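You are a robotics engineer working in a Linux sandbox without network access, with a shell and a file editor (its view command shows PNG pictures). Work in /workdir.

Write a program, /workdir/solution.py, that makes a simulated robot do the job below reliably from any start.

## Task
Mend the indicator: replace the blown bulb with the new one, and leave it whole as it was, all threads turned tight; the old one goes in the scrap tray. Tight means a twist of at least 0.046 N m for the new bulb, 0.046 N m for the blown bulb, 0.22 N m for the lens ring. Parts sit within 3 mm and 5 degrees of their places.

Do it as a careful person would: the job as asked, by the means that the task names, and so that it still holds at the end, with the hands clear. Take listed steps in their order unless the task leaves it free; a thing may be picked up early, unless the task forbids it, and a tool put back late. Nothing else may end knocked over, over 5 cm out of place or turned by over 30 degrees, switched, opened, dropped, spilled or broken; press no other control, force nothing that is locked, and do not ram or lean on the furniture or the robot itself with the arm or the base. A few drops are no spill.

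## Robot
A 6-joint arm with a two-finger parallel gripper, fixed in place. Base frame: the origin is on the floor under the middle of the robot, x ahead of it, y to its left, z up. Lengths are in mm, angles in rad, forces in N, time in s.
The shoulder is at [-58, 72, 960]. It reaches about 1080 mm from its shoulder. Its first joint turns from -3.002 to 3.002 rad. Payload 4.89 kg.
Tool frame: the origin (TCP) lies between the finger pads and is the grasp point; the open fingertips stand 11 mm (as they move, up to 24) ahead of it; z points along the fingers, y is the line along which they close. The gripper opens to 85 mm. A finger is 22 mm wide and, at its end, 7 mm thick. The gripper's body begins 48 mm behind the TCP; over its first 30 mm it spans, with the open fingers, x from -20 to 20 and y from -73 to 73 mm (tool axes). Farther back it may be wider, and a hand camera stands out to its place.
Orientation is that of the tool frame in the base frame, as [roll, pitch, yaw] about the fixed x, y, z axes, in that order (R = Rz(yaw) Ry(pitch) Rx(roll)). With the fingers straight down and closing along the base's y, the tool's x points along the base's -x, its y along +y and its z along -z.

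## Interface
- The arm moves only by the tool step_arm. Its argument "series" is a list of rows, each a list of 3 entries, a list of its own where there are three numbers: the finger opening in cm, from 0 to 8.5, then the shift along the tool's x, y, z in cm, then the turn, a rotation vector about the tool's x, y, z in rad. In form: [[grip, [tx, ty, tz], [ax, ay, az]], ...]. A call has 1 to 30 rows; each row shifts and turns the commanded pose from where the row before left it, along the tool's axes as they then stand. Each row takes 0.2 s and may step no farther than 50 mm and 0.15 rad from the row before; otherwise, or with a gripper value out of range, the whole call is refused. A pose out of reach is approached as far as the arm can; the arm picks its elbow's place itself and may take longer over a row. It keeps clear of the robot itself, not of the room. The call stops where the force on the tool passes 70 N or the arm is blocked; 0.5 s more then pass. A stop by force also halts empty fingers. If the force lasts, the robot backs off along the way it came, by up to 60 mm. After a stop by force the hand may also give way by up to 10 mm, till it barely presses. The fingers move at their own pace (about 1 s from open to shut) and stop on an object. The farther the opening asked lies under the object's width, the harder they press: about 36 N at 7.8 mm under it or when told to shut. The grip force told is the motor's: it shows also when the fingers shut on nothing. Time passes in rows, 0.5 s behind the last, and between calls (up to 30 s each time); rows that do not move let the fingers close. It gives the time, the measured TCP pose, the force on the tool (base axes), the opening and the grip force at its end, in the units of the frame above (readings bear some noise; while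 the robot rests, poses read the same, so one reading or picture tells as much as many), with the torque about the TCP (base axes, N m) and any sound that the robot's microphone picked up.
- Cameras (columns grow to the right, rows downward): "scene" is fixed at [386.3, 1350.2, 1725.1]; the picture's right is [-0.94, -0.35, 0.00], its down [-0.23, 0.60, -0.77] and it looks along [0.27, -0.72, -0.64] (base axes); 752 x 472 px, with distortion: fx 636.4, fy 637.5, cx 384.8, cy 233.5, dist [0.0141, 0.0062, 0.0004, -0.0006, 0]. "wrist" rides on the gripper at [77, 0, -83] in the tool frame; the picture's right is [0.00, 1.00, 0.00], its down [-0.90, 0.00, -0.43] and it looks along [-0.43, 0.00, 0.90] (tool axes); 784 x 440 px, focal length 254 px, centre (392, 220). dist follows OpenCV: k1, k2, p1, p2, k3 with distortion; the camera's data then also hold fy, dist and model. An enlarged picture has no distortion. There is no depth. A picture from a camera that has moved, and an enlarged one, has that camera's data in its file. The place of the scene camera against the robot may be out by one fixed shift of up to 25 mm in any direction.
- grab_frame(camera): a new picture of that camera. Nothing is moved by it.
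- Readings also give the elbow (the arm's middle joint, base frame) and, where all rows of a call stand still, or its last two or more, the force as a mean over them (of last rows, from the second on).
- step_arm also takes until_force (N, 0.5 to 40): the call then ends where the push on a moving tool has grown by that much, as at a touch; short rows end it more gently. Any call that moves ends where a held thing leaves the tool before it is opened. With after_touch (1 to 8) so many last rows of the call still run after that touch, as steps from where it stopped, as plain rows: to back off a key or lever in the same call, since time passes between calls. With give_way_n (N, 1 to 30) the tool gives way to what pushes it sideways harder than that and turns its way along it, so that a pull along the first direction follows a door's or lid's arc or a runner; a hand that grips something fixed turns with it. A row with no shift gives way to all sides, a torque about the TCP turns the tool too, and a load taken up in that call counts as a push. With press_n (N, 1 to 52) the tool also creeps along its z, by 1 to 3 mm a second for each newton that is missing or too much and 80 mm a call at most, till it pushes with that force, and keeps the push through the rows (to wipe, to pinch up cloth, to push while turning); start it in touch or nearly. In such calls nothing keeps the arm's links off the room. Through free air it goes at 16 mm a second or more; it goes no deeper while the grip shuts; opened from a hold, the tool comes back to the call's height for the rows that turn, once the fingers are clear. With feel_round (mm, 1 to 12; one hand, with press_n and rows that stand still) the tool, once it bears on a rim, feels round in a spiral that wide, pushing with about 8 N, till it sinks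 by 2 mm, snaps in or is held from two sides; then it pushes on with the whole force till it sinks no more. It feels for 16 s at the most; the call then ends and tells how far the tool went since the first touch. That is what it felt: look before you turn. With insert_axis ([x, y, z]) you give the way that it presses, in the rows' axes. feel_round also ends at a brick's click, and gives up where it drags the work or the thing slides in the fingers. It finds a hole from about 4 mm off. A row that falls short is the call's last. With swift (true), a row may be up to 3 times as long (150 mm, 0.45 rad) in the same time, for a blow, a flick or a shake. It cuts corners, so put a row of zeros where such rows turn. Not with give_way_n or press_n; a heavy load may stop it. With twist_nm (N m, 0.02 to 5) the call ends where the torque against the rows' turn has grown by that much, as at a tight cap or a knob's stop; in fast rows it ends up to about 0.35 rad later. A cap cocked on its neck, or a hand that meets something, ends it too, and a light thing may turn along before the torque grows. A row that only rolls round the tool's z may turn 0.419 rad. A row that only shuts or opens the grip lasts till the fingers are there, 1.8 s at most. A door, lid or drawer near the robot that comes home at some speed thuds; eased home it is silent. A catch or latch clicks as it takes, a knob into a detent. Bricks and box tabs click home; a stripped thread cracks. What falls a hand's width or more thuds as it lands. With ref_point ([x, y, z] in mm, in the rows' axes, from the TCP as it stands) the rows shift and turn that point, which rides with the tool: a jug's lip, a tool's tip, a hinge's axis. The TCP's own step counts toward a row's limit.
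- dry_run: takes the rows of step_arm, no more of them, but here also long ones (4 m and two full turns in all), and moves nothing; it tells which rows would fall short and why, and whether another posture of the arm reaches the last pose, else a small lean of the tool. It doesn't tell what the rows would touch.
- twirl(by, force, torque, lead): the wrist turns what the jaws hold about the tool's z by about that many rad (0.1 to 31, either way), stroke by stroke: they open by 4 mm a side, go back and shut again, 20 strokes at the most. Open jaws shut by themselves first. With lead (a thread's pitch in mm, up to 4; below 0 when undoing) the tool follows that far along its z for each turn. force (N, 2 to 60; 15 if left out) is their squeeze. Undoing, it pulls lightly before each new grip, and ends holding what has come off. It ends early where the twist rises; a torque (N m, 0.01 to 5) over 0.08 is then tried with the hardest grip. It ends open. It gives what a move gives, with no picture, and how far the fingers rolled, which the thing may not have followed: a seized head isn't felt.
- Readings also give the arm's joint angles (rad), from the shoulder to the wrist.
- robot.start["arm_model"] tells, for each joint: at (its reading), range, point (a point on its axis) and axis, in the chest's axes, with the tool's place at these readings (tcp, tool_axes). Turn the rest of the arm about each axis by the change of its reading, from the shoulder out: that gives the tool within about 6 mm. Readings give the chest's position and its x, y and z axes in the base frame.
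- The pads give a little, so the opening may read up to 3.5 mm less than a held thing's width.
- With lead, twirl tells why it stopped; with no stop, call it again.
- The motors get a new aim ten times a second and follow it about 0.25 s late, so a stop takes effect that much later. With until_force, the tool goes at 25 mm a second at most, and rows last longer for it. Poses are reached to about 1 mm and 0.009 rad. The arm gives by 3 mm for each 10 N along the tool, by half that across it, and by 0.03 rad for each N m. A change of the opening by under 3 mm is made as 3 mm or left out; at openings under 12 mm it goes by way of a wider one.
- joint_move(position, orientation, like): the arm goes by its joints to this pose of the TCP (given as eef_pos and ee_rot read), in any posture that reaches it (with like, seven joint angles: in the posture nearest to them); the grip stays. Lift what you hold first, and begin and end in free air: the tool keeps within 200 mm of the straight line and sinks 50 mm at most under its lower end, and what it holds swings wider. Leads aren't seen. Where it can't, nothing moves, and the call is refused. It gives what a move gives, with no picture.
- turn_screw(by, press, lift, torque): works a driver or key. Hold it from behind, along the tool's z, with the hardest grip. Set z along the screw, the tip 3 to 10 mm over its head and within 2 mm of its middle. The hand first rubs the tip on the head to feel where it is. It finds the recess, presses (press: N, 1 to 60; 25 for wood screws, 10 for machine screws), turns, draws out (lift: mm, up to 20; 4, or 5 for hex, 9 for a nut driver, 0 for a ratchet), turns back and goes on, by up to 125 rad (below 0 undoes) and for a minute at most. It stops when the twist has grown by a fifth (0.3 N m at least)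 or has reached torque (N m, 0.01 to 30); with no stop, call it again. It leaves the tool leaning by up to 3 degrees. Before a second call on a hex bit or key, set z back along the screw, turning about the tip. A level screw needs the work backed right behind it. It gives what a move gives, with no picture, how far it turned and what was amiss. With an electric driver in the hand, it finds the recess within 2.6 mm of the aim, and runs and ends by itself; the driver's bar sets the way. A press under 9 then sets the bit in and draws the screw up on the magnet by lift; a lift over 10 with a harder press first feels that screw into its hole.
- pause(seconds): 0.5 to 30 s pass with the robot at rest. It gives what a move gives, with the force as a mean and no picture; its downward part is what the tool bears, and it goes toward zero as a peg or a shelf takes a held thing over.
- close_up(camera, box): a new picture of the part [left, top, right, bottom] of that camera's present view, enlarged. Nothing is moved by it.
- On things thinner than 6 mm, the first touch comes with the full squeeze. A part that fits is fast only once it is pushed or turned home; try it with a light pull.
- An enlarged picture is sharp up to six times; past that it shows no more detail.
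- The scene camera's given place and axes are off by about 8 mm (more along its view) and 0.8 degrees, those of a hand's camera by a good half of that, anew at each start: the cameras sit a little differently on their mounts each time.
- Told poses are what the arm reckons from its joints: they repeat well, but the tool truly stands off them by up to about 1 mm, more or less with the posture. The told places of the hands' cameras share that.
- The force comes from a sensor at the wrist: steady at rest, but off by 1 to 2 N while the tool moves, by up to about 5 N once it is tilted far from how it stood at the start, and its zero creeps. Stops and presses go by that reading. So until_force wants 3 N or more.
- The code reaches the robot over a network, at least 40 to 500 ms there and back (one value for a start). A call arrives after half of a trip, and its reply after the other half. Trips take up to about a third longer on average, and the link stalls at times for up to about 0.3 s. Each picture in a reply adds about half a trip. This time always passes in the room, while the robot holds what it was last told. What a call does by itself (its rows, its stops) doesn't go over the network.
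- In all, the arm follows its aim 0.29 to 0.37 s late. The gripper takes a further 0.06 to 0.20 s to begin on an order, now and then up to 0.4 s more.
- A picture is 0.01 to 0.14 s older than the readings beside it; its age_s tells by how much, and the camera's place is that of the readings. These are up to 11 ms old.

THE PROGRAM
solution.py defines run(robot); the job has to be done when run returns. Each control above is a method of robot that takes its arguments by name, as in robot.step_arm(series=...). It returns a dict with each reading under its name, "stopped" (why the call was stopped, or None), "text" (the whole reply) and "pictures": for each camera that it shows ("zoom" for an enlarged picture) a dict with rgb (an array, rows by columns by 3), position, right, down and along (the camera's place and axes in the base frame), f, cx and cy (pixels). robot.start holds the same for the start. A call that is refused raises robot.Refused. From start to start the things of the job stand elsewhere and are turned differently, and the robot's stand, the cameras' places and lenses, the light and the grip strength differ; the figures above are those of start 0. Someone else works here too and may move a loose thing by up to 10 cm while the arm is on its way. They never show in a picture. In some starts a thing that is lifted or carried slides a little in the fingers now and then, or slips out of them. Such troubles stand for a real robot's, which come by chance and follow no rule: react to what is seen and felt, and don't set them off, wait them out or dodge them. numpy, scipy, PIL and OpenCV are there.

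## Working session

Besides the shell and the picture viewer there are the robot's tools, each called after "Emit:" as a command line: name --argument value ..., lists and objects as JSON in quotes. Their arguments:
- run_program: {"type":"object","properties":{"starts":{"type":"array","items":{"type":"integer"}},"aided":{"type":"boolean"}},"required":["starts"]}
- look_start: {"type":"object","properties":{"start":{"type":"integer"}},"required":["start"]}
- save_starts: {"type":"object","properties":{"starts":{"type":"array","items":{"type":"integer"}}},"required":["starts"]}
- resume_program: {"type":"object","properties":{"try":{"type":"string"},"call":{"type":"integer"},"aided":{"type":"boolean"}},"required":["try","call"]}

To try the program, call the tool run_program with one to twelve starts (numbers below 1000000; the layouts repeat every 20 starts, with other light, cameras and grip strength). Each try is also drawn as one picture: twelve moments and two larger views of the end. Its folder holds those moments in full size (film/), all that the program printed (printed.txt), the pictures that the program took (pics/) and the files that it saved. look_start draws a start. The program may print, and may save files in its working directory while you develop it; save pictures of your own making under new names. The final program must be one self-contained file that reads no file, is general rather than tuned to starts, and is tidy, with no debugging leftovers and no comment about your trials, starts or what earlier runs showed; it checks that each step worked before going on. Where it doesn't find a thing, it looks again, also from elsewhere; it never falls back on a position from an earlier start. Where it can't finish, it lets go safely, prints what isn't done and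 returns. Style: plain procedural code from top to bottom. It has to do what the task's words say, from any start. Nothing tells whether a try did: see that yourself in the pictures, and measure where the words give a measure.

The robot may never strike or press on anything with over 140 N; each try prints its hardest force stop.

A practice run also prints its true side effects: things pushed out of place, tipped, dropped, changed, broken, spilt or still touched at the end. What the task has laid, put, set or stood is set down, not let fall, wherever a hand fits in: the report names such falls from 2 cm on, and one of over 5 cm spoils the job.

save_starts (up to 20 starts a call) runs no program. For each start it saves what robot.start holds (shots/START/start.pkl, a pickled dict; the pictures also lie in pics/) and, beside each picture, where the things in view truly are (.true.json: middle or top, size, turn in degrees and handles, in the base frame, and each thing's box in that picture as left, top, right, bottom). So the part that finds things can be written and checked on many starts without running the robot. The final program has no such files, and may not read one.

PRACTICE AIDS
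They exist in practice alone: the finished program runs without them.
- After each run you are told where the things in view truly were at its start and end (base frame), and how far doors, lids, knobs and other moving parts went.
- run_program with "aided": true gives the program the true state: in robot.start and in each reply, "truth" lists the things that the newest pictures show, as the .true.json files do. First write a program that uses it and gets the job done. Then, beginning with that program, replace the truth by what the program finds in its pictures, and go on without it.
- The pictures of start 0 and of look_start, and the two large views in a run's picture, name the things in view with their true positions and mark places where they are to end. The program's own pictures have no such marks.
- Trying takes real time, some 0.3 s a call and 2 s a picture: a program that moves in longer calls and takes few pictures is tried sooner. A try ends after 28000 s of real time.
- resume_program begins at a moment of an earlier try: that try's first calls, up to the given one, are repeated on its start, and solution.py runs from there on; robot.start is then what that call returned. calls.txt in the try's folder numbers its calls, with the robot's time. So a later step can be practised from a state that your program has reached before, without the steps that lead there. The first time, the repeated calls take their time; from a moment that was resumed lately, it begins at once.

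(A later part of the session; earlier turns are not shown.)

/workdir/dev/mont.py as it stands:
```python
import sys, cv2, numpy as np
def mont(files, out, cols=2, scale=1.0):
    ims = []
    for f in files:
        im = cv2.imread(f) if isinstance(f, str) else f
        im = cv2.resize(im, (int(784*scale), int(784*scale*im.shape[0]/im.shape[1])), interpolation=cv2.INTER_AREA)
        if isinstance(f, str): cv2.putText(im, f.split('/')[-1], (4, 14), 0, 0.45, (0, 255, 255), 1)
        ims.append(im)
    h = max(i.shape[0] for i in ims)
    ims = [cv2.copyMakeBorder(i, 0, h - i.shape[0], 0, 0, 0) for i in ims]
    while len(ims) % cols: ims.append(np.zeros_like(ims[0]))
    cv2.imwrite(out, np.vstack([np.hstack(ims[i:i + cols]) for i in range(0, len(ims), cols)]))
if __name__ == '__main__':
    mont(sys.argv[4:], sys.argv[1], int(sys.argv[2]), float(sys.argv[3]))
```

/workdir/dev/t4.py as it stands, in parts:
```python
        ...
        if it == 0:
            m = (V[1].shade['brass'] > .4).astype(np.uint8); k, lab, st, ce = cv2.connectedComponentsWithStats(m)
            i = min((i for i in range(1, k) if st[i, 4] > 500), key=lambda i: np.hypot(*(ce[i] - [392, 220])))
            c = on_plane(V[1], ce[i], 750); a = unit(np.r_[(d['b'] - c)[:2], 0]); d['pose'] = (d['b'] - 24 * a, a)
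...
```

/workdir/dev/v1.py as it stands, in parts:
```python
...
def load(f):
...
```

View /workdir/pics/a.png

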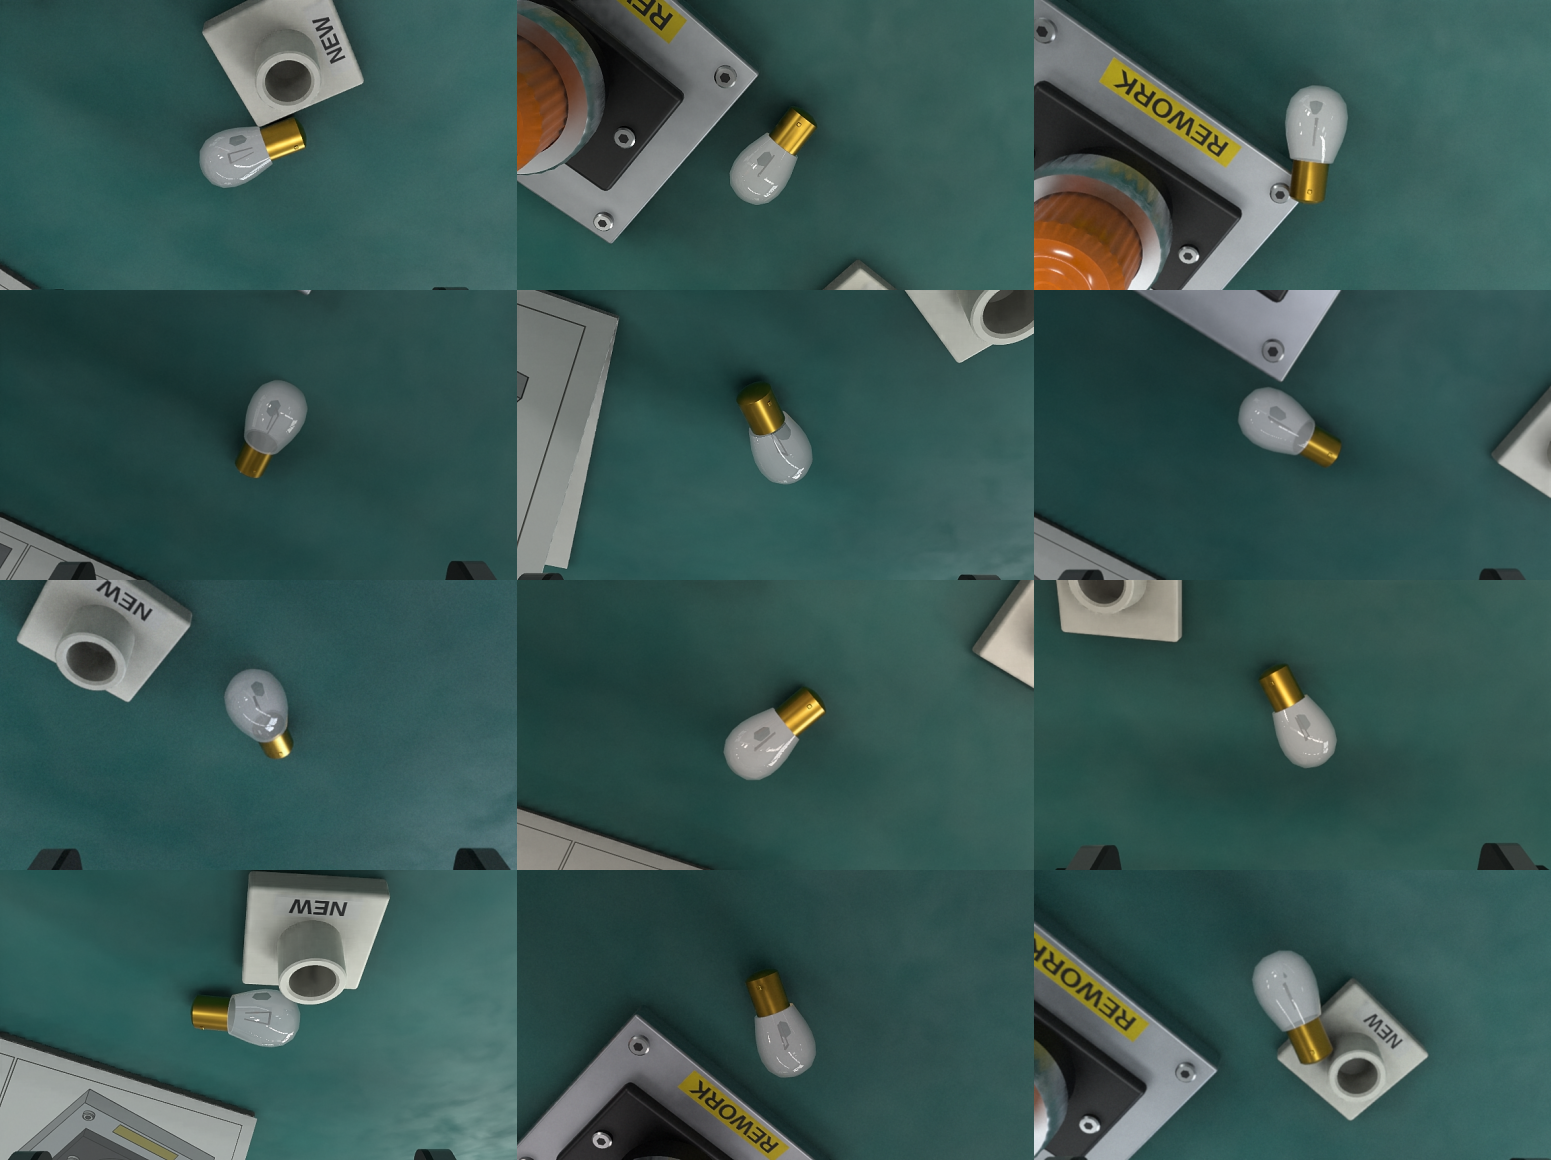

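```bash
cd /workdir; sed -i 's/st\[i, 4\] > 500/st[i, 4] > 200/; s/> .4).astype/> .3).astype/' dev/t4.py; python3 dev/t4.py 2>&1 | grep -v Warn | tail -22
```

```text
[15.94 19.95 23.96 27.99 32.   35.01 38.02 41.1  44.07 45.71 46.78 47.38] [ 8.46  9.85 11.13 12.07 12.52 12.48 11.86 10.67  8.27  5.61  3.11  0.34]
cap side -0.13 end -0.16
[ 0.08  0.07  0.04  0.01 -0.    0.02 -0.03  0.06  0.05 -0.12 -0.2  -0.23]
[15.92 19.93 23.95 27.98 32.   35.01 38.01 41.13 44.1  45.61 46.6  47.16] [ 8.54  9.92 11.16 12.08 12.51 12.5  11.83 10.72  8.31  5.55  3.05  0.3 ]
cap side -0.14 end -0.16
[ 0.03  0.03  0.01 -0.01 -0.    0.02  0.   -0.01  0.   -0.06 -0.09 -0.09]
[15.91 19.92 23.95 27.99 32.   35.01 38.01 41.13 44.11 45.55 46.51 47.06] [ 8.57  9.95 11.17 12.07 12.51 12.53 11.84 10.71  8.31  5.52  3.02  0.28]
0 [ 1.55 -1.28  0.16] rise 8.3 head -29 q 0.93
1 [ 2.07 -0.62 -0.27] rise 9.4 head 3 q 0.94
12 [-0.81  0.45 -0.66] rise -18.5 head -150 q 0.91
13 [-2.03  0.14 -0.5 ] rise 10.7 head -172 q 0.98
16 [1.26 2.42 0.77] rise 5.6 head 61 q 0.92
17 [-0.45 -1.15 -0.59] rise 11.1 head -92 q 0.98
18 [-1.17 -1.14  0.61] rise 10.5 head -123 q 0.92
3 [ 2.11 -0.87 -0.17] rise 10.2 head -23 q 0.93
5 [-1.5   0.57  0.02] rise 10.1 head 124 q 0.87
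6 [-0.76  1.28 -0.58] rise 10.2 head 134 q 0.95
7 [0.77 2.03 0.39] rise 8.8 head 64 q 0.96
9 [-0.48 -1.69 -1.19] rise -11.5 head -112 q 0.88
cap side -0.15 end -0.11
[-0.   -0.    0.    0.01 -0.   -0.01 -0.03 -0.02 -0.01 -0.05 -0.07 -0.09]
[15.91 19.92 23.95 27.99 32.   35.01 38.   41.11 44.1  45.51 46.45 46.98] [ 8.57  9.95 11.17 12.08 12.51 12.51 11.81 10.69  8.3   5.5   3.    0.26]
```

```bash
cd /workdir; cat > dev/p1_head.py <<'EOF'
"""Mend the indicator: ring off, lens off, blown bulb to the tray, new bulb in, lens on, ring on.

Lengths are in mm, angles in rad, forces in N and torques in N m. Every part is a solid of
revolution; its pose is the middle of its foot and the direction of its axis.
"""
from types import SimpleNamespace

import cv2
import numpy as np
from scipy.optimize import least_squares
from scipy.spatial.transform import Rotation

UP = np.array([0.0, 0.0, 1.0])

# The arm and the hand. Boxes are (x, y, z) ranges in the tool frame.
ARM_LENGTH, SIDE_OFFSET, WRIST_LINK, TOOL_LENGTH = 817.0, 134.0, 100.0, 242.0
ROLL_LIMIT = 2.85
CAMERA = np.array([77.0, 0.0, -83.0])
SIGHT = np.array([-0.352, 0.0, 0.936])
HAND_BOXES = [((-20, 20), (-73, 73), (-85, -45)), ((-38, 38), (-38, 38), (-190, -95)),
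              ((40, 98), (-15, 15), (-112, -77)), ((-58, -35), (-20, 20), (-120, -80)),
              ((-65, 65), (-65, 65), (-300, -190))]

# The indicator, in the frame of its plate: x points away from the label, z is over the bench.
USUAL_BENCH = 740.0
SCREWS = np.array([[-45, -55, 16.6], [-45, 55, 16.6], [45, -55, 16.6], [45, 55, 16.6],
                   [0, -39, 24.6], [0, 39, 24.6]])
LABEL = np.array([-44.0, 0.0, 14.0])
LENS_TOP = 83.0

# The parts. outline: convex pieces, as the shade that marks each and its (height, radius) profile;
# seat: height of the foot over the bench when fitted; hold: height of the TCP over the foot in a
# grip from above; waist: height at which it is gripped when it lies on its side.
CAP = [(0, 7.4), (16, 7.4)]
GLASS = [(16, 8.6), (20, 10), (24, 11.2), (28, 12.1), (32, 12.5), (35, 12.5), (38, 11.8),
         (41.1, 10.7), (44.1, 8.3), (45.5, 5.5), (46.5, 3), (47, 0.3)]
BULB = dict(width=25, squeeze=20, length=47, waist=33.5, seat=27.5, hold=44, turns=0.25, lead=3,
            tight=0.046)
NEW = SimpleNamespace(name="new bulb", outline=[("brass", CAP), ("pale", GLASS)], **BULB)
BLOWN = SimpleNamespace(name="blown bulb", outline=[("brass", CAP), ("bare", GLASS)], **BULB)
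LENS = SimpleNamespace(
    name="lens", width=43, squeeze=37, length=41, waist=20, seat=42, hold=33,
    outline=[("orange", [(0, 25), (3, 25)]),
             ("orange", [(3, 22), (29, 21), (33, 20.2), (36, 18.3), (38.5, 15), (40, 9), (41, 1)])])
RING = SimpleNamespace(
    name="lens ring", width=60, squeeze=51, length=16, waist=8, seat=39, hold=21, turns=2, lead=2,
    tight=0.22, outline=[("bare", [(16, 30)]), ("mat", [(16, 23)])])

hand = SimpleNamespace()
bench = SimpleNamespace()


class Trouble(Exception):
    """A step that could not be done."""


# ---------------------------------------------------------------- geometry

def unit(v):
    return v / np.maximum(np.linalg.norm(v, axis=-1, keepdims=True), 1e-9)


def turn(vector):
    return Rotation.from_rotvec(vector).as_matrix()


def angle(a, b):
    return float(np.arccos(np.clip(a @ b, -1, 1)))


def swing(a, b):
    """The shortest turn from direction a to direction b, as a rotation vector."""
    return unit(np.cross(a, b)) * angle(a, b)


def frame(axis):
    """Some axes whose z is the given one."""
    x = unit(np.cross(np.eye(3)[np.abs(axis).argmin()], axis))
    return np.column_stack([x, np.cross(axis, x), axis])


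def level(heading):
    return np.array([np.cos(heading), np.sin(heading), 0.0])


def over(point, height):
    """The point at a height over the bench."""
    return np.array([point[0], point[1], bench.z + height])


def apart(a, b):
    return float(np.hypot(*(a - b)[:2]))


# ---------------------------------------------------------------- the arm

def posture(place, axes):
    """For a tool pose: the reach that the arm has to spare, and the angle of its last joint."""
    wrist = place - TOOL_LENGTH * axes[:, 2] - hand.shoulder
    offset = np.arcsin(min(1.0, SIDE_OFFSET / np.hypot(*wrist[:2])))
    side = level(np.arctan2(wrist[1], wrist[0]) - offset + np.pi / 2)
    link = unit(np.cross(axes[:, 2], side))
    spare = ARM_LENGTH - np.linalg.norm(wrist - WRIST_LINK * link - SIDE_OFFSET * side)
    return spare, np.arctan2(link @ axes[:, 1], -link @ axes[:, 0])


def reachable(place, axes):
    spare, roll = posture(place, axes)
    return spare > 12 and abs(roll) < ROLL_LIMIT


def facing(point, roll=0.0, lean=0.0):
    """Tool axes that point down and lean outward; at no roll the camera is on the robot's side."""
    out = point - hand.shoulder
    heading = np.arctan2(out[1], out[0]) - np.arcsin(min(1.0, SIDE_OFFSET / np.hypot(*out[:2])))
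    return turn(heading * UP) @ turn([0, np.pi - lean, 0]) @ turn(roll * UP)


def note(reply):
    hand.reply = reply
    hand.place = np.array(reply["eef_pos"], float)
    hand.axes = Rotation.from_euler("xyz", reply["ee_rot"]).as_matrix()


def send(rows, **stops):
    note(hand.robot.step_arm(series=rows, **stops))
    return not hand.reply["stopped"]


def still(count):
    return [[hand.opening / 10, [0, 0, 0], [0, 0, 0]]] * count


def move(place, axes=None, step=35.0, twist=0.14, **stops):
    """Moves the TCP along a straight line. Tells whether it got there without a stop."""
    start, start_axes = hand.aim, hand.aim_axes
    axes = start_axes if axes is None else axes
    tip = swing(start_axes[:, 2], axes[:, 2])
    roll = Rotation.from_matrix((turn(tip) @ start_axes).T @ axes).as_rotvec()[2]
    joint_turn = posture(place, axes)[1] - posture(start, start_axes)[1]
    roll += 2 * np.pi * round((joint_turn - roll) / (2 * np.pi))
    count = 1 + int(max(np.linalg.norm(place - start) / step, np.hypot(np.linalg.norm(tip), roll) / twist))
    path = [(start + t * (place - start), turn(t * tip) @ start_axes @ turn(t * roll * UP))
            for t in np.linspace(0, 1, count + 1)]
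    rows = [[hand.opening / 10, (a.T @ (q - p) / 10).tolist(), Rotation.from_matrix(a.T @ b).as_rotvec().tolist()]
            for (p, a), (q, b) in zip(path, path[1:])] + still(2)
    if all(send(rows[i:i + 30], **stops) for i in range(0, len(rows), 30)):
        hand.aim, hand.aim_axes = place, axes
        return True
    hand.aim, hand.aim_axes = hand.place, hand.axes
    return False


def travel(place, axes=None):
    """A move through free air. It goes on after a held thing has left the fingers."""
    axes = hand.aim_axes if axes is None else axes
    for _ in range(3):
        if move(place, axes):
            return
        if "held thing" not in hand.reply["stopped"]:
            break
    raise Trouble("the arm was stopped on its way: " + hand.reply["stopped"])


def feel(place, force=4.0):
    """Moves gently towards a place until something is touched. Tells how far short it ended."""
    for _ in range(3):
        if move(place, step=4, until_force=force) or "held thing" not in hand.reply["stopped"]:
            break
    return float(np.linalg.norm(place - hand.place))


def jaws(opening):
    hand.opening = float(opening)
    if not send(still(1)):
        hand.aim, hand.aim_axes = hand.place, hand.axes
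        send(still(1))


def holding(part):
    return hand.reply["width"] > hand.opening + 1.5 and hand.reply["width"] > part.width - 4


def fingertip(opening):
    """How far the fingertips stand ahead of the TCP."""
    return np.sqrt(57.15 ** 2 - (opening / 2 - 4.9) ** 2) - 32.3


def rise(height):
    """Takes the TCP straight up to a height over the bench, leaning outward if the reach ends."""
    if hand.aim[2] < bench.z + height:
        travel(*within_reach(over(hand.aim, height), hand.aim_axes))


def within_reach(place, axes):
    across = np.cross(unit((place - hand.shoulder) * [1, 1, 0]), UP)
    for lean in np.arange(0, 0.8, 0.04):
        if posture(place, turn(lean * across) @ axes)[0] > 5:
            break
    return place, turn(lean * across) @ axes


EOF
cat > dev/p2_see.py <<'EOF'
# ---------------------------------------------------------------- pictures

def as_view(picture, place=None):
    """A picture with its camera, and the shades in which the things of the job stand out."""
    r, g, b = cv2.split(cv2.GaussianBlur(picture["rgb"].astype(np.float32), (0, 0), 0.8))
    top = np.maximum(np.maximum(r, g), b) + 10
    mat = (np.minimum(g, b) - r) / top
    shade = dict(mat=mat, bare=-mat, pale=r / 150, brass=(np.minimum(r, g) - b) / top,
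                 orange=(r - b) / top, red=(r - g) / top, light=np.log(np.minimum(r, b) + 10))
    place = picture["position"] if place is None else place
    axes = np.column_stack([picture[name] for name in ("right", "down", "along")])
    return SimpleNamespace(shade=shade, place=np.array(place), axes=axes, f=picture["f"],
                           centre=np.array([picture["cx"], picture["cy"]]) - 0.5)


def mounted(view, mount):
    """The view with the shift and turn of the camera on its mount taken into account."""
    return SimpleNamespace(**dict(vars(view), place=view.place + view.axes @ mount[:3],
                                  axes=view.axes @ turn(mount[3:] / 1000)))


def project(view, points):
    seen = (np.asarray(points) - view.place) @ view.axes
    return view.f * seen[..., :2] / np.maximum(seen[..., 2:], 1) + view.centre


def on_level(view, pixel, height):
    """Where a pixel's ray meets the plane at a height over the bench."""
    ray = view.axes @ np.append((pixel - view.centre) / view.f, 1)
    return view.place + ray * (bench.z + height - view.place[2]) / min(ray[2], -1e-3)


def sample(view, shade, pixels):
    """A shade at pixels; NaN outside the picture."""
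    grid = np.asarray(pixels, np.float32).reshape(len(pixels), -1, 2)
    values = cv2.remap(view.shade[shade], grid, None, cv2.INTER_LINEAR, borderValue=np.nan)
    return values.reshape(np.shape(pixels)[:-1])


def square(middle, half, step):
    """A level grid of points; x grows along its rows."""
    line = np.arange(-half, half + step / 2, step)
    return middle + np.stack(np.broadcast_arrays(line[None], line[:, None], 0.0), -1)


def snap(point=None, zoom=1):
    """A picture of the hand's camera, enlarged around a point if asked."""
    if zoom == 1:
        picture = hand.robot.grab_frame(camera="wrist")["pictures"]["wrist"]
    else:
        seen = (hand.axes.T @ (point - hand.place) - CAMERA) @ hand.camera_axes
        half = hand.camera_centre / zoom
        middle = hand.camera_centre + hand.camera_f * seen[:2] / seen[2]
        middle = np.clip(middle, half, 2 * hand.camera_centre - half)
        box = [int(round(edge)) for edge in (*(middle - half), *(middle + half))]
        picture = hand.robot.close_up(camera="wrist", box=box)["pictures"]["zoom"]
    return mounted(as_view(picture, hand.place + hand.axes @ CAMERA), hand.mount)


def look_at(point, roll=0.0, height=115.0, zoom=2, lean=0.0):
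    """Takes a picture of a point, with the TCP at a height over it."""
    for lean in np.arange(lean, 0.9, 0.05):
        axes = facing(point, roll, lean)
        place = point - axes[:, 2] * height / np.cos(lean)
        if reachable(place, axes):
            break
    else:
        raise Trouble("a place to look from is out of reach")
    hand.opening = 85.0
    rise(min(115, place[2] - bench.z))
    travel(place, axes)
    return snap(point, zoom)


def blobs(view, mask, height, least, most):
    """The patches of a mask whose size (mm², seen squarely) fits, as (middle, size, pixels)."""
    count, labels, stats, middles = cv2.connectedComponentsWithStats(mask.astype(np.uint8))
    found = []
    for i in 1 + np.flatnonzero(stats[1:, cv2.CC_STAT_AREA] >= 8):
        middle = on_level(view, middles[i], height)
        offset = middle - view.place
        depth = offset @ view.axes[:, 2]
        size = stats[i, cv2.CC_STAT_AREA] * (depth / view.f) ** 2 * depth / np.linalg.norm(offset)
        if least < size < most and apart(middle, hand.shoulder) < 1150:
            found.append((middle, size, np.argwhere(labels == i)[:, ::-1]))
    return found


def is_orange(view):
    return (view.shade["orange"] > 0.5) & (view.shade["brass"] > 0.13) & (view.shade["red"] > 0.33)


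def is_brass(view):
    return (view.shade["brass"] > 0.3) & (view.shade["red"] < 0.33)


def is_red(view):
    return (view.shade["red"] > 0.35) & (view.shade["brass"] < 0.1)


def mat_around(view, point, radius):
    """The share of a circle on the bench that shows bare mat."""
    circle = [over(point, 0) + radius * level(a) for a in np.arange(0, 2 * np.pi, 0.1)]
    return float(np.mean(sample(view, "mat", project(view, circle)) > 0.2))


def find_round(view, shade, middle, half, radii, step):
    """The best match to a flat ring that is strong in a shade, within a level square.

    radii: of its hole, of its rim, and up to which its surroundings count.
    """
    hole, rim, outer = radii
    distance = np.linalg.norm(square(np.zeros(3), outer, step), axis=-1)
    pattern = np.clip(np.minimum(distance - hole, rim - distance) / (3 * step) + 0.5, 0, 1)
    grid = square(middle, half + outer, step)
    image = sample(view, shade, project(view, grid))
    image = np.nan_to_num(image, nan=float(np.median(view.shade[shade][::8, ::8])))
    match = cv2.matchTemplate(image, pattern.astype(np.float32), cv2.TM_CCOEFF_NORMED,
                              mask=(distance < outer).astype(np.float32))
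    match[~(np.abs(match) <= 1)] = 0
    row, column = np.unravel_index(match.argmax(), match.shape)
    return grid[row + len(distance) // 2, column + len(distance) // 2], float(match.max())


def silhouette(view, part, foot, axis):
    """Piece by piece: its shade, its visible outline (from the foot), the pixels and their normals."""
    around = np.array([level(a) for a in np.linspace(0, 2 * np.pi, 60, endpoint=False)])
    hulls = []
    for shade, profile in part.outline:
        points = np.concatenate([r * around + s * UP for s, r in profile]) @ frame(axis).T
        pixels = project(view, foot + points).astype(np.float32)
        corners = cv2.convexHull(pixels, returnPoints=False).ravel()
        corners = np.append(corners, corners[0])
        hulls.append((shade, points[corners], pixels[corners], len(profile) > 1))
    pieces = []
    for shade, points, hull, _ in hulls:
        run = np.append(0, np.cumsum(np.linalg.norm(np.diff(hull, axis=0), axis=1)))
        even = np.linspace(0, run[-1], 64, endpoint=False)
        points = np.column_stack([np.interp(even, run, values) for values in points.T])
        pixels = project(view, foot + points)
        normals = unit(np.roll(pixels, -1, 0) - np.roll(pixels, 1, 0))[:, ::-1] * [1, -1]
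        covers = [other for _, _, other, solid in hulls if solid and other is not hull]
        shown = [all(cv2.pointPolygonTest(c, tuple(p), True) < -1 for c in covers) for p in pixels]
        if any(shown):
            pieces.append((shade, points[shown], pixels[shown], normals[shown]))
    return pieces


def fit(views, part, foot, axis, spans=(5, 3, 1.5, 0.8, 0.8)):
    """Draws a part's outline onto the edges in the views. Gives its pose and the share that agrees."""
    for span in spans:
        edges, total = [], 1
        for view in views:
            scale = view.f / np.linalg.norm(foot - view.place)
            steps = np.arange(-span * scale - 2, span * scale + 2.1, 0.5)
            for shade, points, pixels, normals in silhouette(view, part, foot, axis):
                values = sample(view, shade, pixels[:, None] + steps[:, None] * normals[:, None])
                drop = np.nan_to_num(values[:, :-4] - values[:, 4:])
                best = (drop * np.exp(-0.5 * (steps[2:-2] / span / scale) ** 2)).argmax(1)
                clear = drop[np.arange(len(best)), best] > 0.08
                found = pixels + steps[2:-2][best, None] * normals
                edges.append((view, points[clear], found[clear], normals[clear] / scale))
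                total += len(best)
        across = frame(axis)[:, :2] / 30

        def misses(change):
            tipped = turn(across @ change[3:]).T
            return np.concatenate([((project(view, foot + change[:3] + points @ tipped) - found) * normals).sum(1)
                                   for view, points, found, normals in edges] + [0.05 * change])

        result = least_squares(misses, np.zeros(5), loss="cauchy", f_scale=span / 4, max_nfev=10)
        foot, axis = foot + result.x[:3], turn(across @ result.x[3:]) @ axis
    return SimpleNamespace(foot=foot, axis=axis, share=(np.abs(result.fun[:-5]) < 0.6).sum() / total)


# ---------------------------------------------------------------- finding the indicator

def spot_indicator(view):
    """The orange lens that has mat all round its plate; those drawn on the card have not."""
    lenses = [middle for middle, _, _ in blobs(view, is_orange(view), 65, 700, 3500)
              if apart(middle, hand.shoulder) < 950 and mat_around(view, middle, 125) > 0.5]
    return max(lenses, key=lambda middle: mat_around(view, middle, 125), default=None)


def spot_plate(view):
    """The rough middle and heading of the plate, from the lens and the label beside it."""
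    lens = spot_indicator(view)
    if lens is None:
        return None
    labels = [blob for blob in blobs(view, is_brass(view), LABEL[2], 300, 1500) if apart(blob[0], lens) < 75]
    if not labels:
        return None
    middle, _, pixels = max(labels, key=lambda blob: blob[1])
    spread = np.cov(np.array([on_level(view, pixel, LABEL[2])[:2] for pixel in pixels]).T)
    back = np.append(np.linalg.eigh(spread)[1][:, 0], 0)
    back *= np.sign(back @ (lens - middle))
    return over(middle - LABEL[0] * back, 0), np.arctan2(back[1], back[0])


def calibrate(views, middle, heading):
    """Solves for the camera's mount and the plate's pose from the screws. None if they disagree."""
    def screws(guess):
        return guess[6:9] + SCREWS @ turn(guess[9] * UP).T

    def misses(guess):
        true_views = [mounted(view, guess[:6]) for view in views]
        return np.concatenate([project(true_views[k], screws(guess)[i]) - pixel for k, i, pixel in seen]
                              + [guess[:6] / 30])

    guess = np.r_[np.zeros(6), middle, heading]
    for half, step in ((16, 0.3), (4, 0.2), (1.5, 0.1)):
        seen = []
        for k, view in enumerate(views):
            view = mounted(view, guess[:6])
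            for i, screw in enumerate(screws(guess)):
                found, match = find_round(view, "light", screw, half, (2.1, 9, 3.3), step)
                if match > 0.8:
                    seen.append((k, i, project(view, found)))
        if len(seen) < 3 * len(views):
            return None
        result = least_squares(misses, guess, loss="soft_l1", f_scale=0.7)
        guess = result.x
    return guess if np.percentile(np.abs(result.fun), 90) < 1.5 else None


def find_indicator(scene):
    """Finds the indicator and the bench's height, and learns how the hand's camera sits."""
    rough = spot_indicator(scene)
    places = [] if rough is None else [rough]
    places += [hand.shoulder + 600 * level(heading) for heading in (0.5, 1.1, -0.1, 1.7, -0.7)]
    for attempt, place in enumerate(places):
        rise(310)
        view = look_at(over(place, 0), height=310, zoom=1)
        lens = spot_indicator(view)
        if lens is None:
            continue
        plate = spot_plate(look_at(over(lens, 20), 0.3 - 0.2 * attempt, height=170))
        if plate is None:
            continue
        views = [look_at(over(plate[0], 20), roll + 0.1 * attempt, height, lean=lean) for roll, height, lean in
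                 ((1.8, 125, 0), (0.3, 110, 0.4), (0.2, 170, 0), (-1.3, 125, 0), (-2.6, 115, 0.5))]
        solved = calibrate(views, *plate)
        if solved is not None:
            hand.mount = solved[:6]
            bench.z, bench.middle, bench.axes = solved[8], solved[6:9], turn(solved[9] * UP)
            return
    raise Trouble("the indicator was not found")


def begin(robot):
    start = robot.start
    hand.robot, hand.opening, hand.mount = robot, 85.0, np.zeros(6)
    note(start)
    hand.aim, hand.aim_axes = hand.place, hand.axes
    hand.shoulder = np.array(start["chest position"]) + start["arm_model"]["point"][0]
    wrist = as_view(start["pictures"]["wrist"])
    hand.camera_axes, hand.camera_f, hand.camera_centre = hand.axes.T @ wrist.axes, wrist.f, wrist.centre + 0.5
    bench.z = USUAL_BENCH


EOF
cat dev/p1_head.py dev/p2_see.py > dev/sol.py; cat > dev/t5.py <<'EOF'
from sol import *
import pickle, glob, json
np.set_printoptions(precision=2, suppress=True, linewidth=150)
out = []
for i in range(40):
    s = pickle.load(open(f'shots/{i}/start.pkl', 'rb')); begin(SimpleNamespace(start=s))
    c = [t['centre'] for t in json.load(open(f'shots/{i}/pics/000_scene.true.json'))['things'] if t['name'] == 'lens ring']
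    v = as_view(s['pictures']['scene']); p = spot_indicator(v)
    out.append(None if p is None or not c else round(apart(p, np.array(c[0]))))
    assert abs(posture(hand.place, hand.axes)[1] - s['joint angles'][6]) < .02
print(out)
for f in sorted(glob.glob('data/a_*.pkl')):
    d = pickle.load(open(f, 'rb')); V = [as_view(v['pic'], v['p'] + v['R'] @ CAMERA) for v in d['views']]
    pl = spot_plate(V[2]); sol = calibrate(V[1:6], *pl) if pl else None
    print(f, round(apart(spot_indicator(V[0]), d['c'])), pl and ((pl[0] - d['c'])[:2], round(pl[1], 2)), sol is not None and sol[6:9] - [*d['c'][:2], 740])
EOF
python3 dev/t5.py
```

```text
[30, 26, 13, 34, 14, 8, 15, 25, 13, 23, 8, 16, 30, 8, 5, 10, 5, 38, 7, 17, 14, 13, 24, 13, 21, 36, 29, 17, 52, 12, 8, 26, 21, 22, 25, 13, 25, 25, 23, 7]
data/a_0.pkl 4 (array([ 1.26, -2.5 ]), np.float64(0.01)) [ 0.06 -0.57  0.53]
data/a_1.pkl 7 (array([2.8 , 1.47]), np.float64(-0.0)) [ 0.45 -0.35  0.27]
data/a_12.pkl 8 (array([-9.19,  5.28]), np.float64(-0.0)) [0.37 0.72 0.6 ]
data/a_13.pkl 5 (array([-3.97,  1.06]), np.float64(0.01)) [-0.01  0.23  0.05]
data/a_16.pkl 1 (array([-3.33, -4.16]), np.float64(0.0)) [0.15 0.05 0.01]
data/a_17.pkl 2 (array([-3.64, -3.09]), np.float64(0.0)) [-0.14  0.33 -0.02]
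data/a_18.pkl 3 (array([-5.84, -0.62]), np.float64(0.01)) [-0.27  0.45  0.92]
data/a_3.pkl 3 (array([-1.41, -0.3 ]), np.float64(0.0)) [ 0.36 -0.25 -0.22]
data/a_5.pkl 4 (array([-2.42, -4.65]), np.float64(1.57)) [-0.26 -0.17  0.  ]
data/a_6.pkl 7 (array([ 2.37, -6.9 ]), np.float64(0.0)) [ 0.01 -0.25  0.15]
data/a_7.pkl 4 (array([-0.25,  1.57]), np.float64(-0.01)) [0.09 0.3  0.98]
data/a_9.pkl 2 (array([-7.37, -3.02]), np.float64(-0.01)) [ 0.21 -0.36  0.01]
```

```bash
cd /workdir; ls; ls dev; cat dev/p1_head.py
```

```text
data
dev
pics
runs
shots
solution.py
start0
e1.py
e2.py
e3.py
e4.py
e5.py
e6.py
e7.py
e8.py
lib0.py
mont.py
p1_head.py
p2_see.py
sol.py
t1.py
t2.py
t3.py
t4.py
t5.py
v1.py
"""Mend the indicator: ring off, lens off, blown bulb to the tray, new bulb in, lens on, ring on.

Lengths are in mm, angles in rad, forces in N and torques in N m. Every part is a solid of
revolution; its pose is the middle of its foot and the direction of its axis.
"""
from types import SimpleNamespace

import cv2
import numpy as np
from scipy.optimize import least_squares
from scipy.spatial.transform import Rotation

UP = np.array([0.0, 0.0, 1.0])

# The arm and the hand. Boxes are (x, y, z) ranges in the tool frame.
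ARM_LENGTH, SIDE_OFFSET, WRIST_LINK, TOOL_LENGTH = 817.0, 134.0, 100.0, 242.0
ROLL_LIMIT = 2.85
CAMERA = np.array([77.0, 0.0, -83.0])
SIGHT = np.array([-0.352, 0.0, 0.936])
HAND_BOXES = [((-20, 20), (-73, 73), (-85, -45)), ((-38, 38), (-38, 38), (-190, -95)),
              ((40, 98), (-15, 15), (-112, -77)), ((-58, -35), (-20, 20), (-120, -80)),
              ((-65, 65), (-65, 65), (-300, -190))]

# The indicator, in the frame of its plate: x points away from the label, z is over the bench.
USUAL_BENCH = 740.0
SCREWS = np.array([[-45, -55, 16.6], [-45, 55, 16.6], [45, -55, 16.6], [45, 55, 16.6],
                   [0, -39, 24.6], [0, 39, 24.6]])
LABEL = np.array([-44.0, 0.0, 14.0])
LENS_TOP = 83.0

# The parts. outline: convex pieces, as the shade that marks each and its (height, radius) profile;
# seat: height of the foot over the bench when fitted; hold: height of the TCP over the foot in a
# grip from above; waist: height at which it is gripped when it lies on its side.
CAP = [(0, 7.4), (16, 7.4)]
GLASS = [(16, 8.6), (20, 10), (24, 11.2), (28, 12.1), (32, 12.5), (35, 12.5), (38, 11.8),
         (41.1, 10.7), (44.1, 8.3), (45.5, 5.5), (46.5, 3), (47, 0.3)]
BULB = dict(width=25, squeeze=20, length=47, waist=33.5, seat=27.5, hold=44, turns=0.25, lead=3,
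            tight=0.046)
NEW = SimpleNamespace(name="new bulb", outline=[("brass", CAP), ("pale", GLASS)], **BULB)
BLOWN = SimpleNamespace(name="blown bulb", outline=[("brass", CAP), ("bare", GLASS)], **BULB)
LENS = SimpleNamespace(
    name="lens", width=43, squeeze=37, length=41, waist=20, seat=42, hold=33,
    outline=[("orange", [(0, 25), (3, 25)]),
             ("orange", [(3, 22), (29, 21), (33, 20.2), (36, 18.3), (38.5, 15), (40, 9), (41, 1)])])
RING = SimpleNamespace(
    name="lens ring", width=60, squeeze=51, length=16, waist=8, seat=39, hold=21, turns=2, lead=2,
    tight=0.22, outline=[("bare", [(16, 30)]), ("mat", [(16, 23)])])

hand = SimpleNamespace()
bench = SimpleNamespace()


class Trouble(Exception):
    """A step that could not be done."""


# ---------------------------------------------------------------- geometry

def unit(v):
    return v / np.maximum(np.linalg.norm(v, axis=-1, keepdims=True), 1e-9)


def turn(vector):
    return Rotation.from_rotvec(vector).as_matrix()


def angle(a, b):
    return float(np.arccos(np.clip(a @ b, -1, 1)))


def swing(a, b):
    """The shortest turn from direction a to direction b, as a rotation vector."""
    return unit(np.cross(a, b)) * angle(a, b)


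def frame(axis):
    """Some axes whose z is the given one."""
    x = unit(np.cross(np.eye(3)[np.abs(axis).argmin()], axis))
    return np.column_stack([x, np.cross(axis, x), axis])


def level(heading):
    return np.array([np.cos(heading), np.sin(heading), 0.0])


def over(point, height):
    """The point at a height over the bench."""
    return np.array([point[0], point[1], bench.z + height])


def apart(a, b):
    return float(np.hypot(*(a - b)[:2]))


# ---------------------------------------------------------------- the arm

def posture(place, axes):
    """For a tool pose: the reach that the arm has to spare, and the angle of its last joint."""
    wrist = place - TOOL_LENGTH * axes[:, 2] - hand.shoulder
    offset = np.arcsin(min(1.0, SIDE_OFFSET / np.hypot(*wrist[:2])))
    side = level(np.arctan2(wrist[1], wrist[0]) - offset + np.pi / 2)
    link = unit(np.cross(axes[:, 2], side))
    spare = ARM_LENGTH - np.linalg.norm(wrist - WRIST_LINK * link - SIDE_OFFSET * side)
    return spare, np.arctan2(link @ axes[:, 1], -link @ axes[:, 0])


def reachable(place, axes):
    spare, roll = posture(place, axes)
    return spare > 12 and abs(roll) < ROLL_LIMIT


def facing(point, roll=0.0, lean=0.0):
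    """Tool axes that point down and lean outward; at no roll the camera is on the robot's side."""
    out = point - hand.shoulder
    heading = np.arctan2(out[1], out[0]) - np.arcsin(min(1.0, SIDE_OFFSET / np.hypot(*out[:2])))
    return turn(heading * UP) @ turn([0, np.pi - lean, 0]) @ turn(roll * UP)


def note(reply):
    hand.reply = reply
    hand.place = np.array(reply["eef_pos"], float)
    hand.axes = Rotation.from_euler("xyz", reply["ee_rot"]).as_matrix()


def send(rows, **stops):
    note(hand.robot.step_arm(series=rows, **stops))
    return not hand.reply["stopped"]


def still(count):
    return [[hand.opening / 10, [0, 0, 0], [0, 0, 0]]] * count


def move(place, axes=None, step=35.0, twist=0.14, **stops):
    """Moves the TCP along a straight line. Tells whether it got there without a stop."""
    start, start_axes = hand.aim, hand.aim_axes
    axes = start_axes if axes is None else axes
    tip = swing(start_axes[:, 2], axes[:, 2])
    roll = Rotation.from_matrix((turn(tip) @ start_axes).T @ axes).as_rotvec()[2]
    joint_turn = posture(place, axes)[1] - posture(start, start_axes)[1]
    roll += 2 * np.pi * round((joint_turn - roll) / (2 * np.pi))
    count = 1 + int(max(np.linalg.norm(place - start) / step, np.hypot(np.linalg.norm(tip), roll) / twist))
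    path = [(start + t * (place - start), turn(t * tip) @ start_axes @ turn(t * roll * UP))
            for t in np.linspace(0, 1, count + 1)]
    rows = [[hand.opening / 10, (a.T @ (q - p) / 10).tolist(), Rotation.from_matrix(a.T @ b).as_rotvec().tolist()]
            for (p, a), (q, b) in zip(path, path[1:])] + still(2)
    if all(send(rows[i:i + 30], **stops) for i in range(0, len(rows), 30)):
        hand.aim, hand.aim_axes = place, axes
        return True
    hand.aim, hand.aim_axes = hand.place, hand.axes
    return False


def travel(place, axes=None):
    """A move through free air. It goes on after a held thing has left the fingers."""
    axes = hand.aim_axes if axes is None else axes
    for _ in range(3):
        if move(place, axes):
            return
        if "held thing" not in hand.reply["stopped"]:
            break
    raise Trouble("the arm was stopped on its way: " + hand.reply["stopped"])


def feel(place, force=4.0):
    """Moves gently towards a place until something is touched. Tells how far short it ended."""
    for _ in range(3):
        if move(place, step=4, until_force=force) or "held thing" not in hand.reply["stopped"]:
            break
    return float(np.linalg.norm(place - hand.place))


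def jaws(opening):
    hand.opening = float(opening)
    if not send(still(1)):
        hand.aim, hand.aim_axes = hand.place, hand.axes
        send(still(1))


def holding(part):
    return hand.reply["width"] > hand.opening + 1.5 and hand.reply["width"] > part.width - 4


def fingertip(opening):
    """How far the fingertips stand ahead of the TCP."""
    return np.sqrt(57.15 ** 2 - (opening / 2 - 4.9) ** 2) - 32.3


def rise(height):
    """Takes the TCP straight up to a height over the bench, leaning outward if the reach ends."""
    if hand.aim[2] < bench.z + height:
        travel(*within_reach(over(hand.aim, height), hand.aim_axes))


def within_reach(place, axes):
    across = np.cross(unit((place - hand.shoulder) * [1, 1, 0]), UP)
    for lean in np.arange(0, 0.8, 0.04):
        if posture(place, turn(lean * across) @ axes)[0] > 5:
            break
    return place, turn(lean * across) @ axes
```

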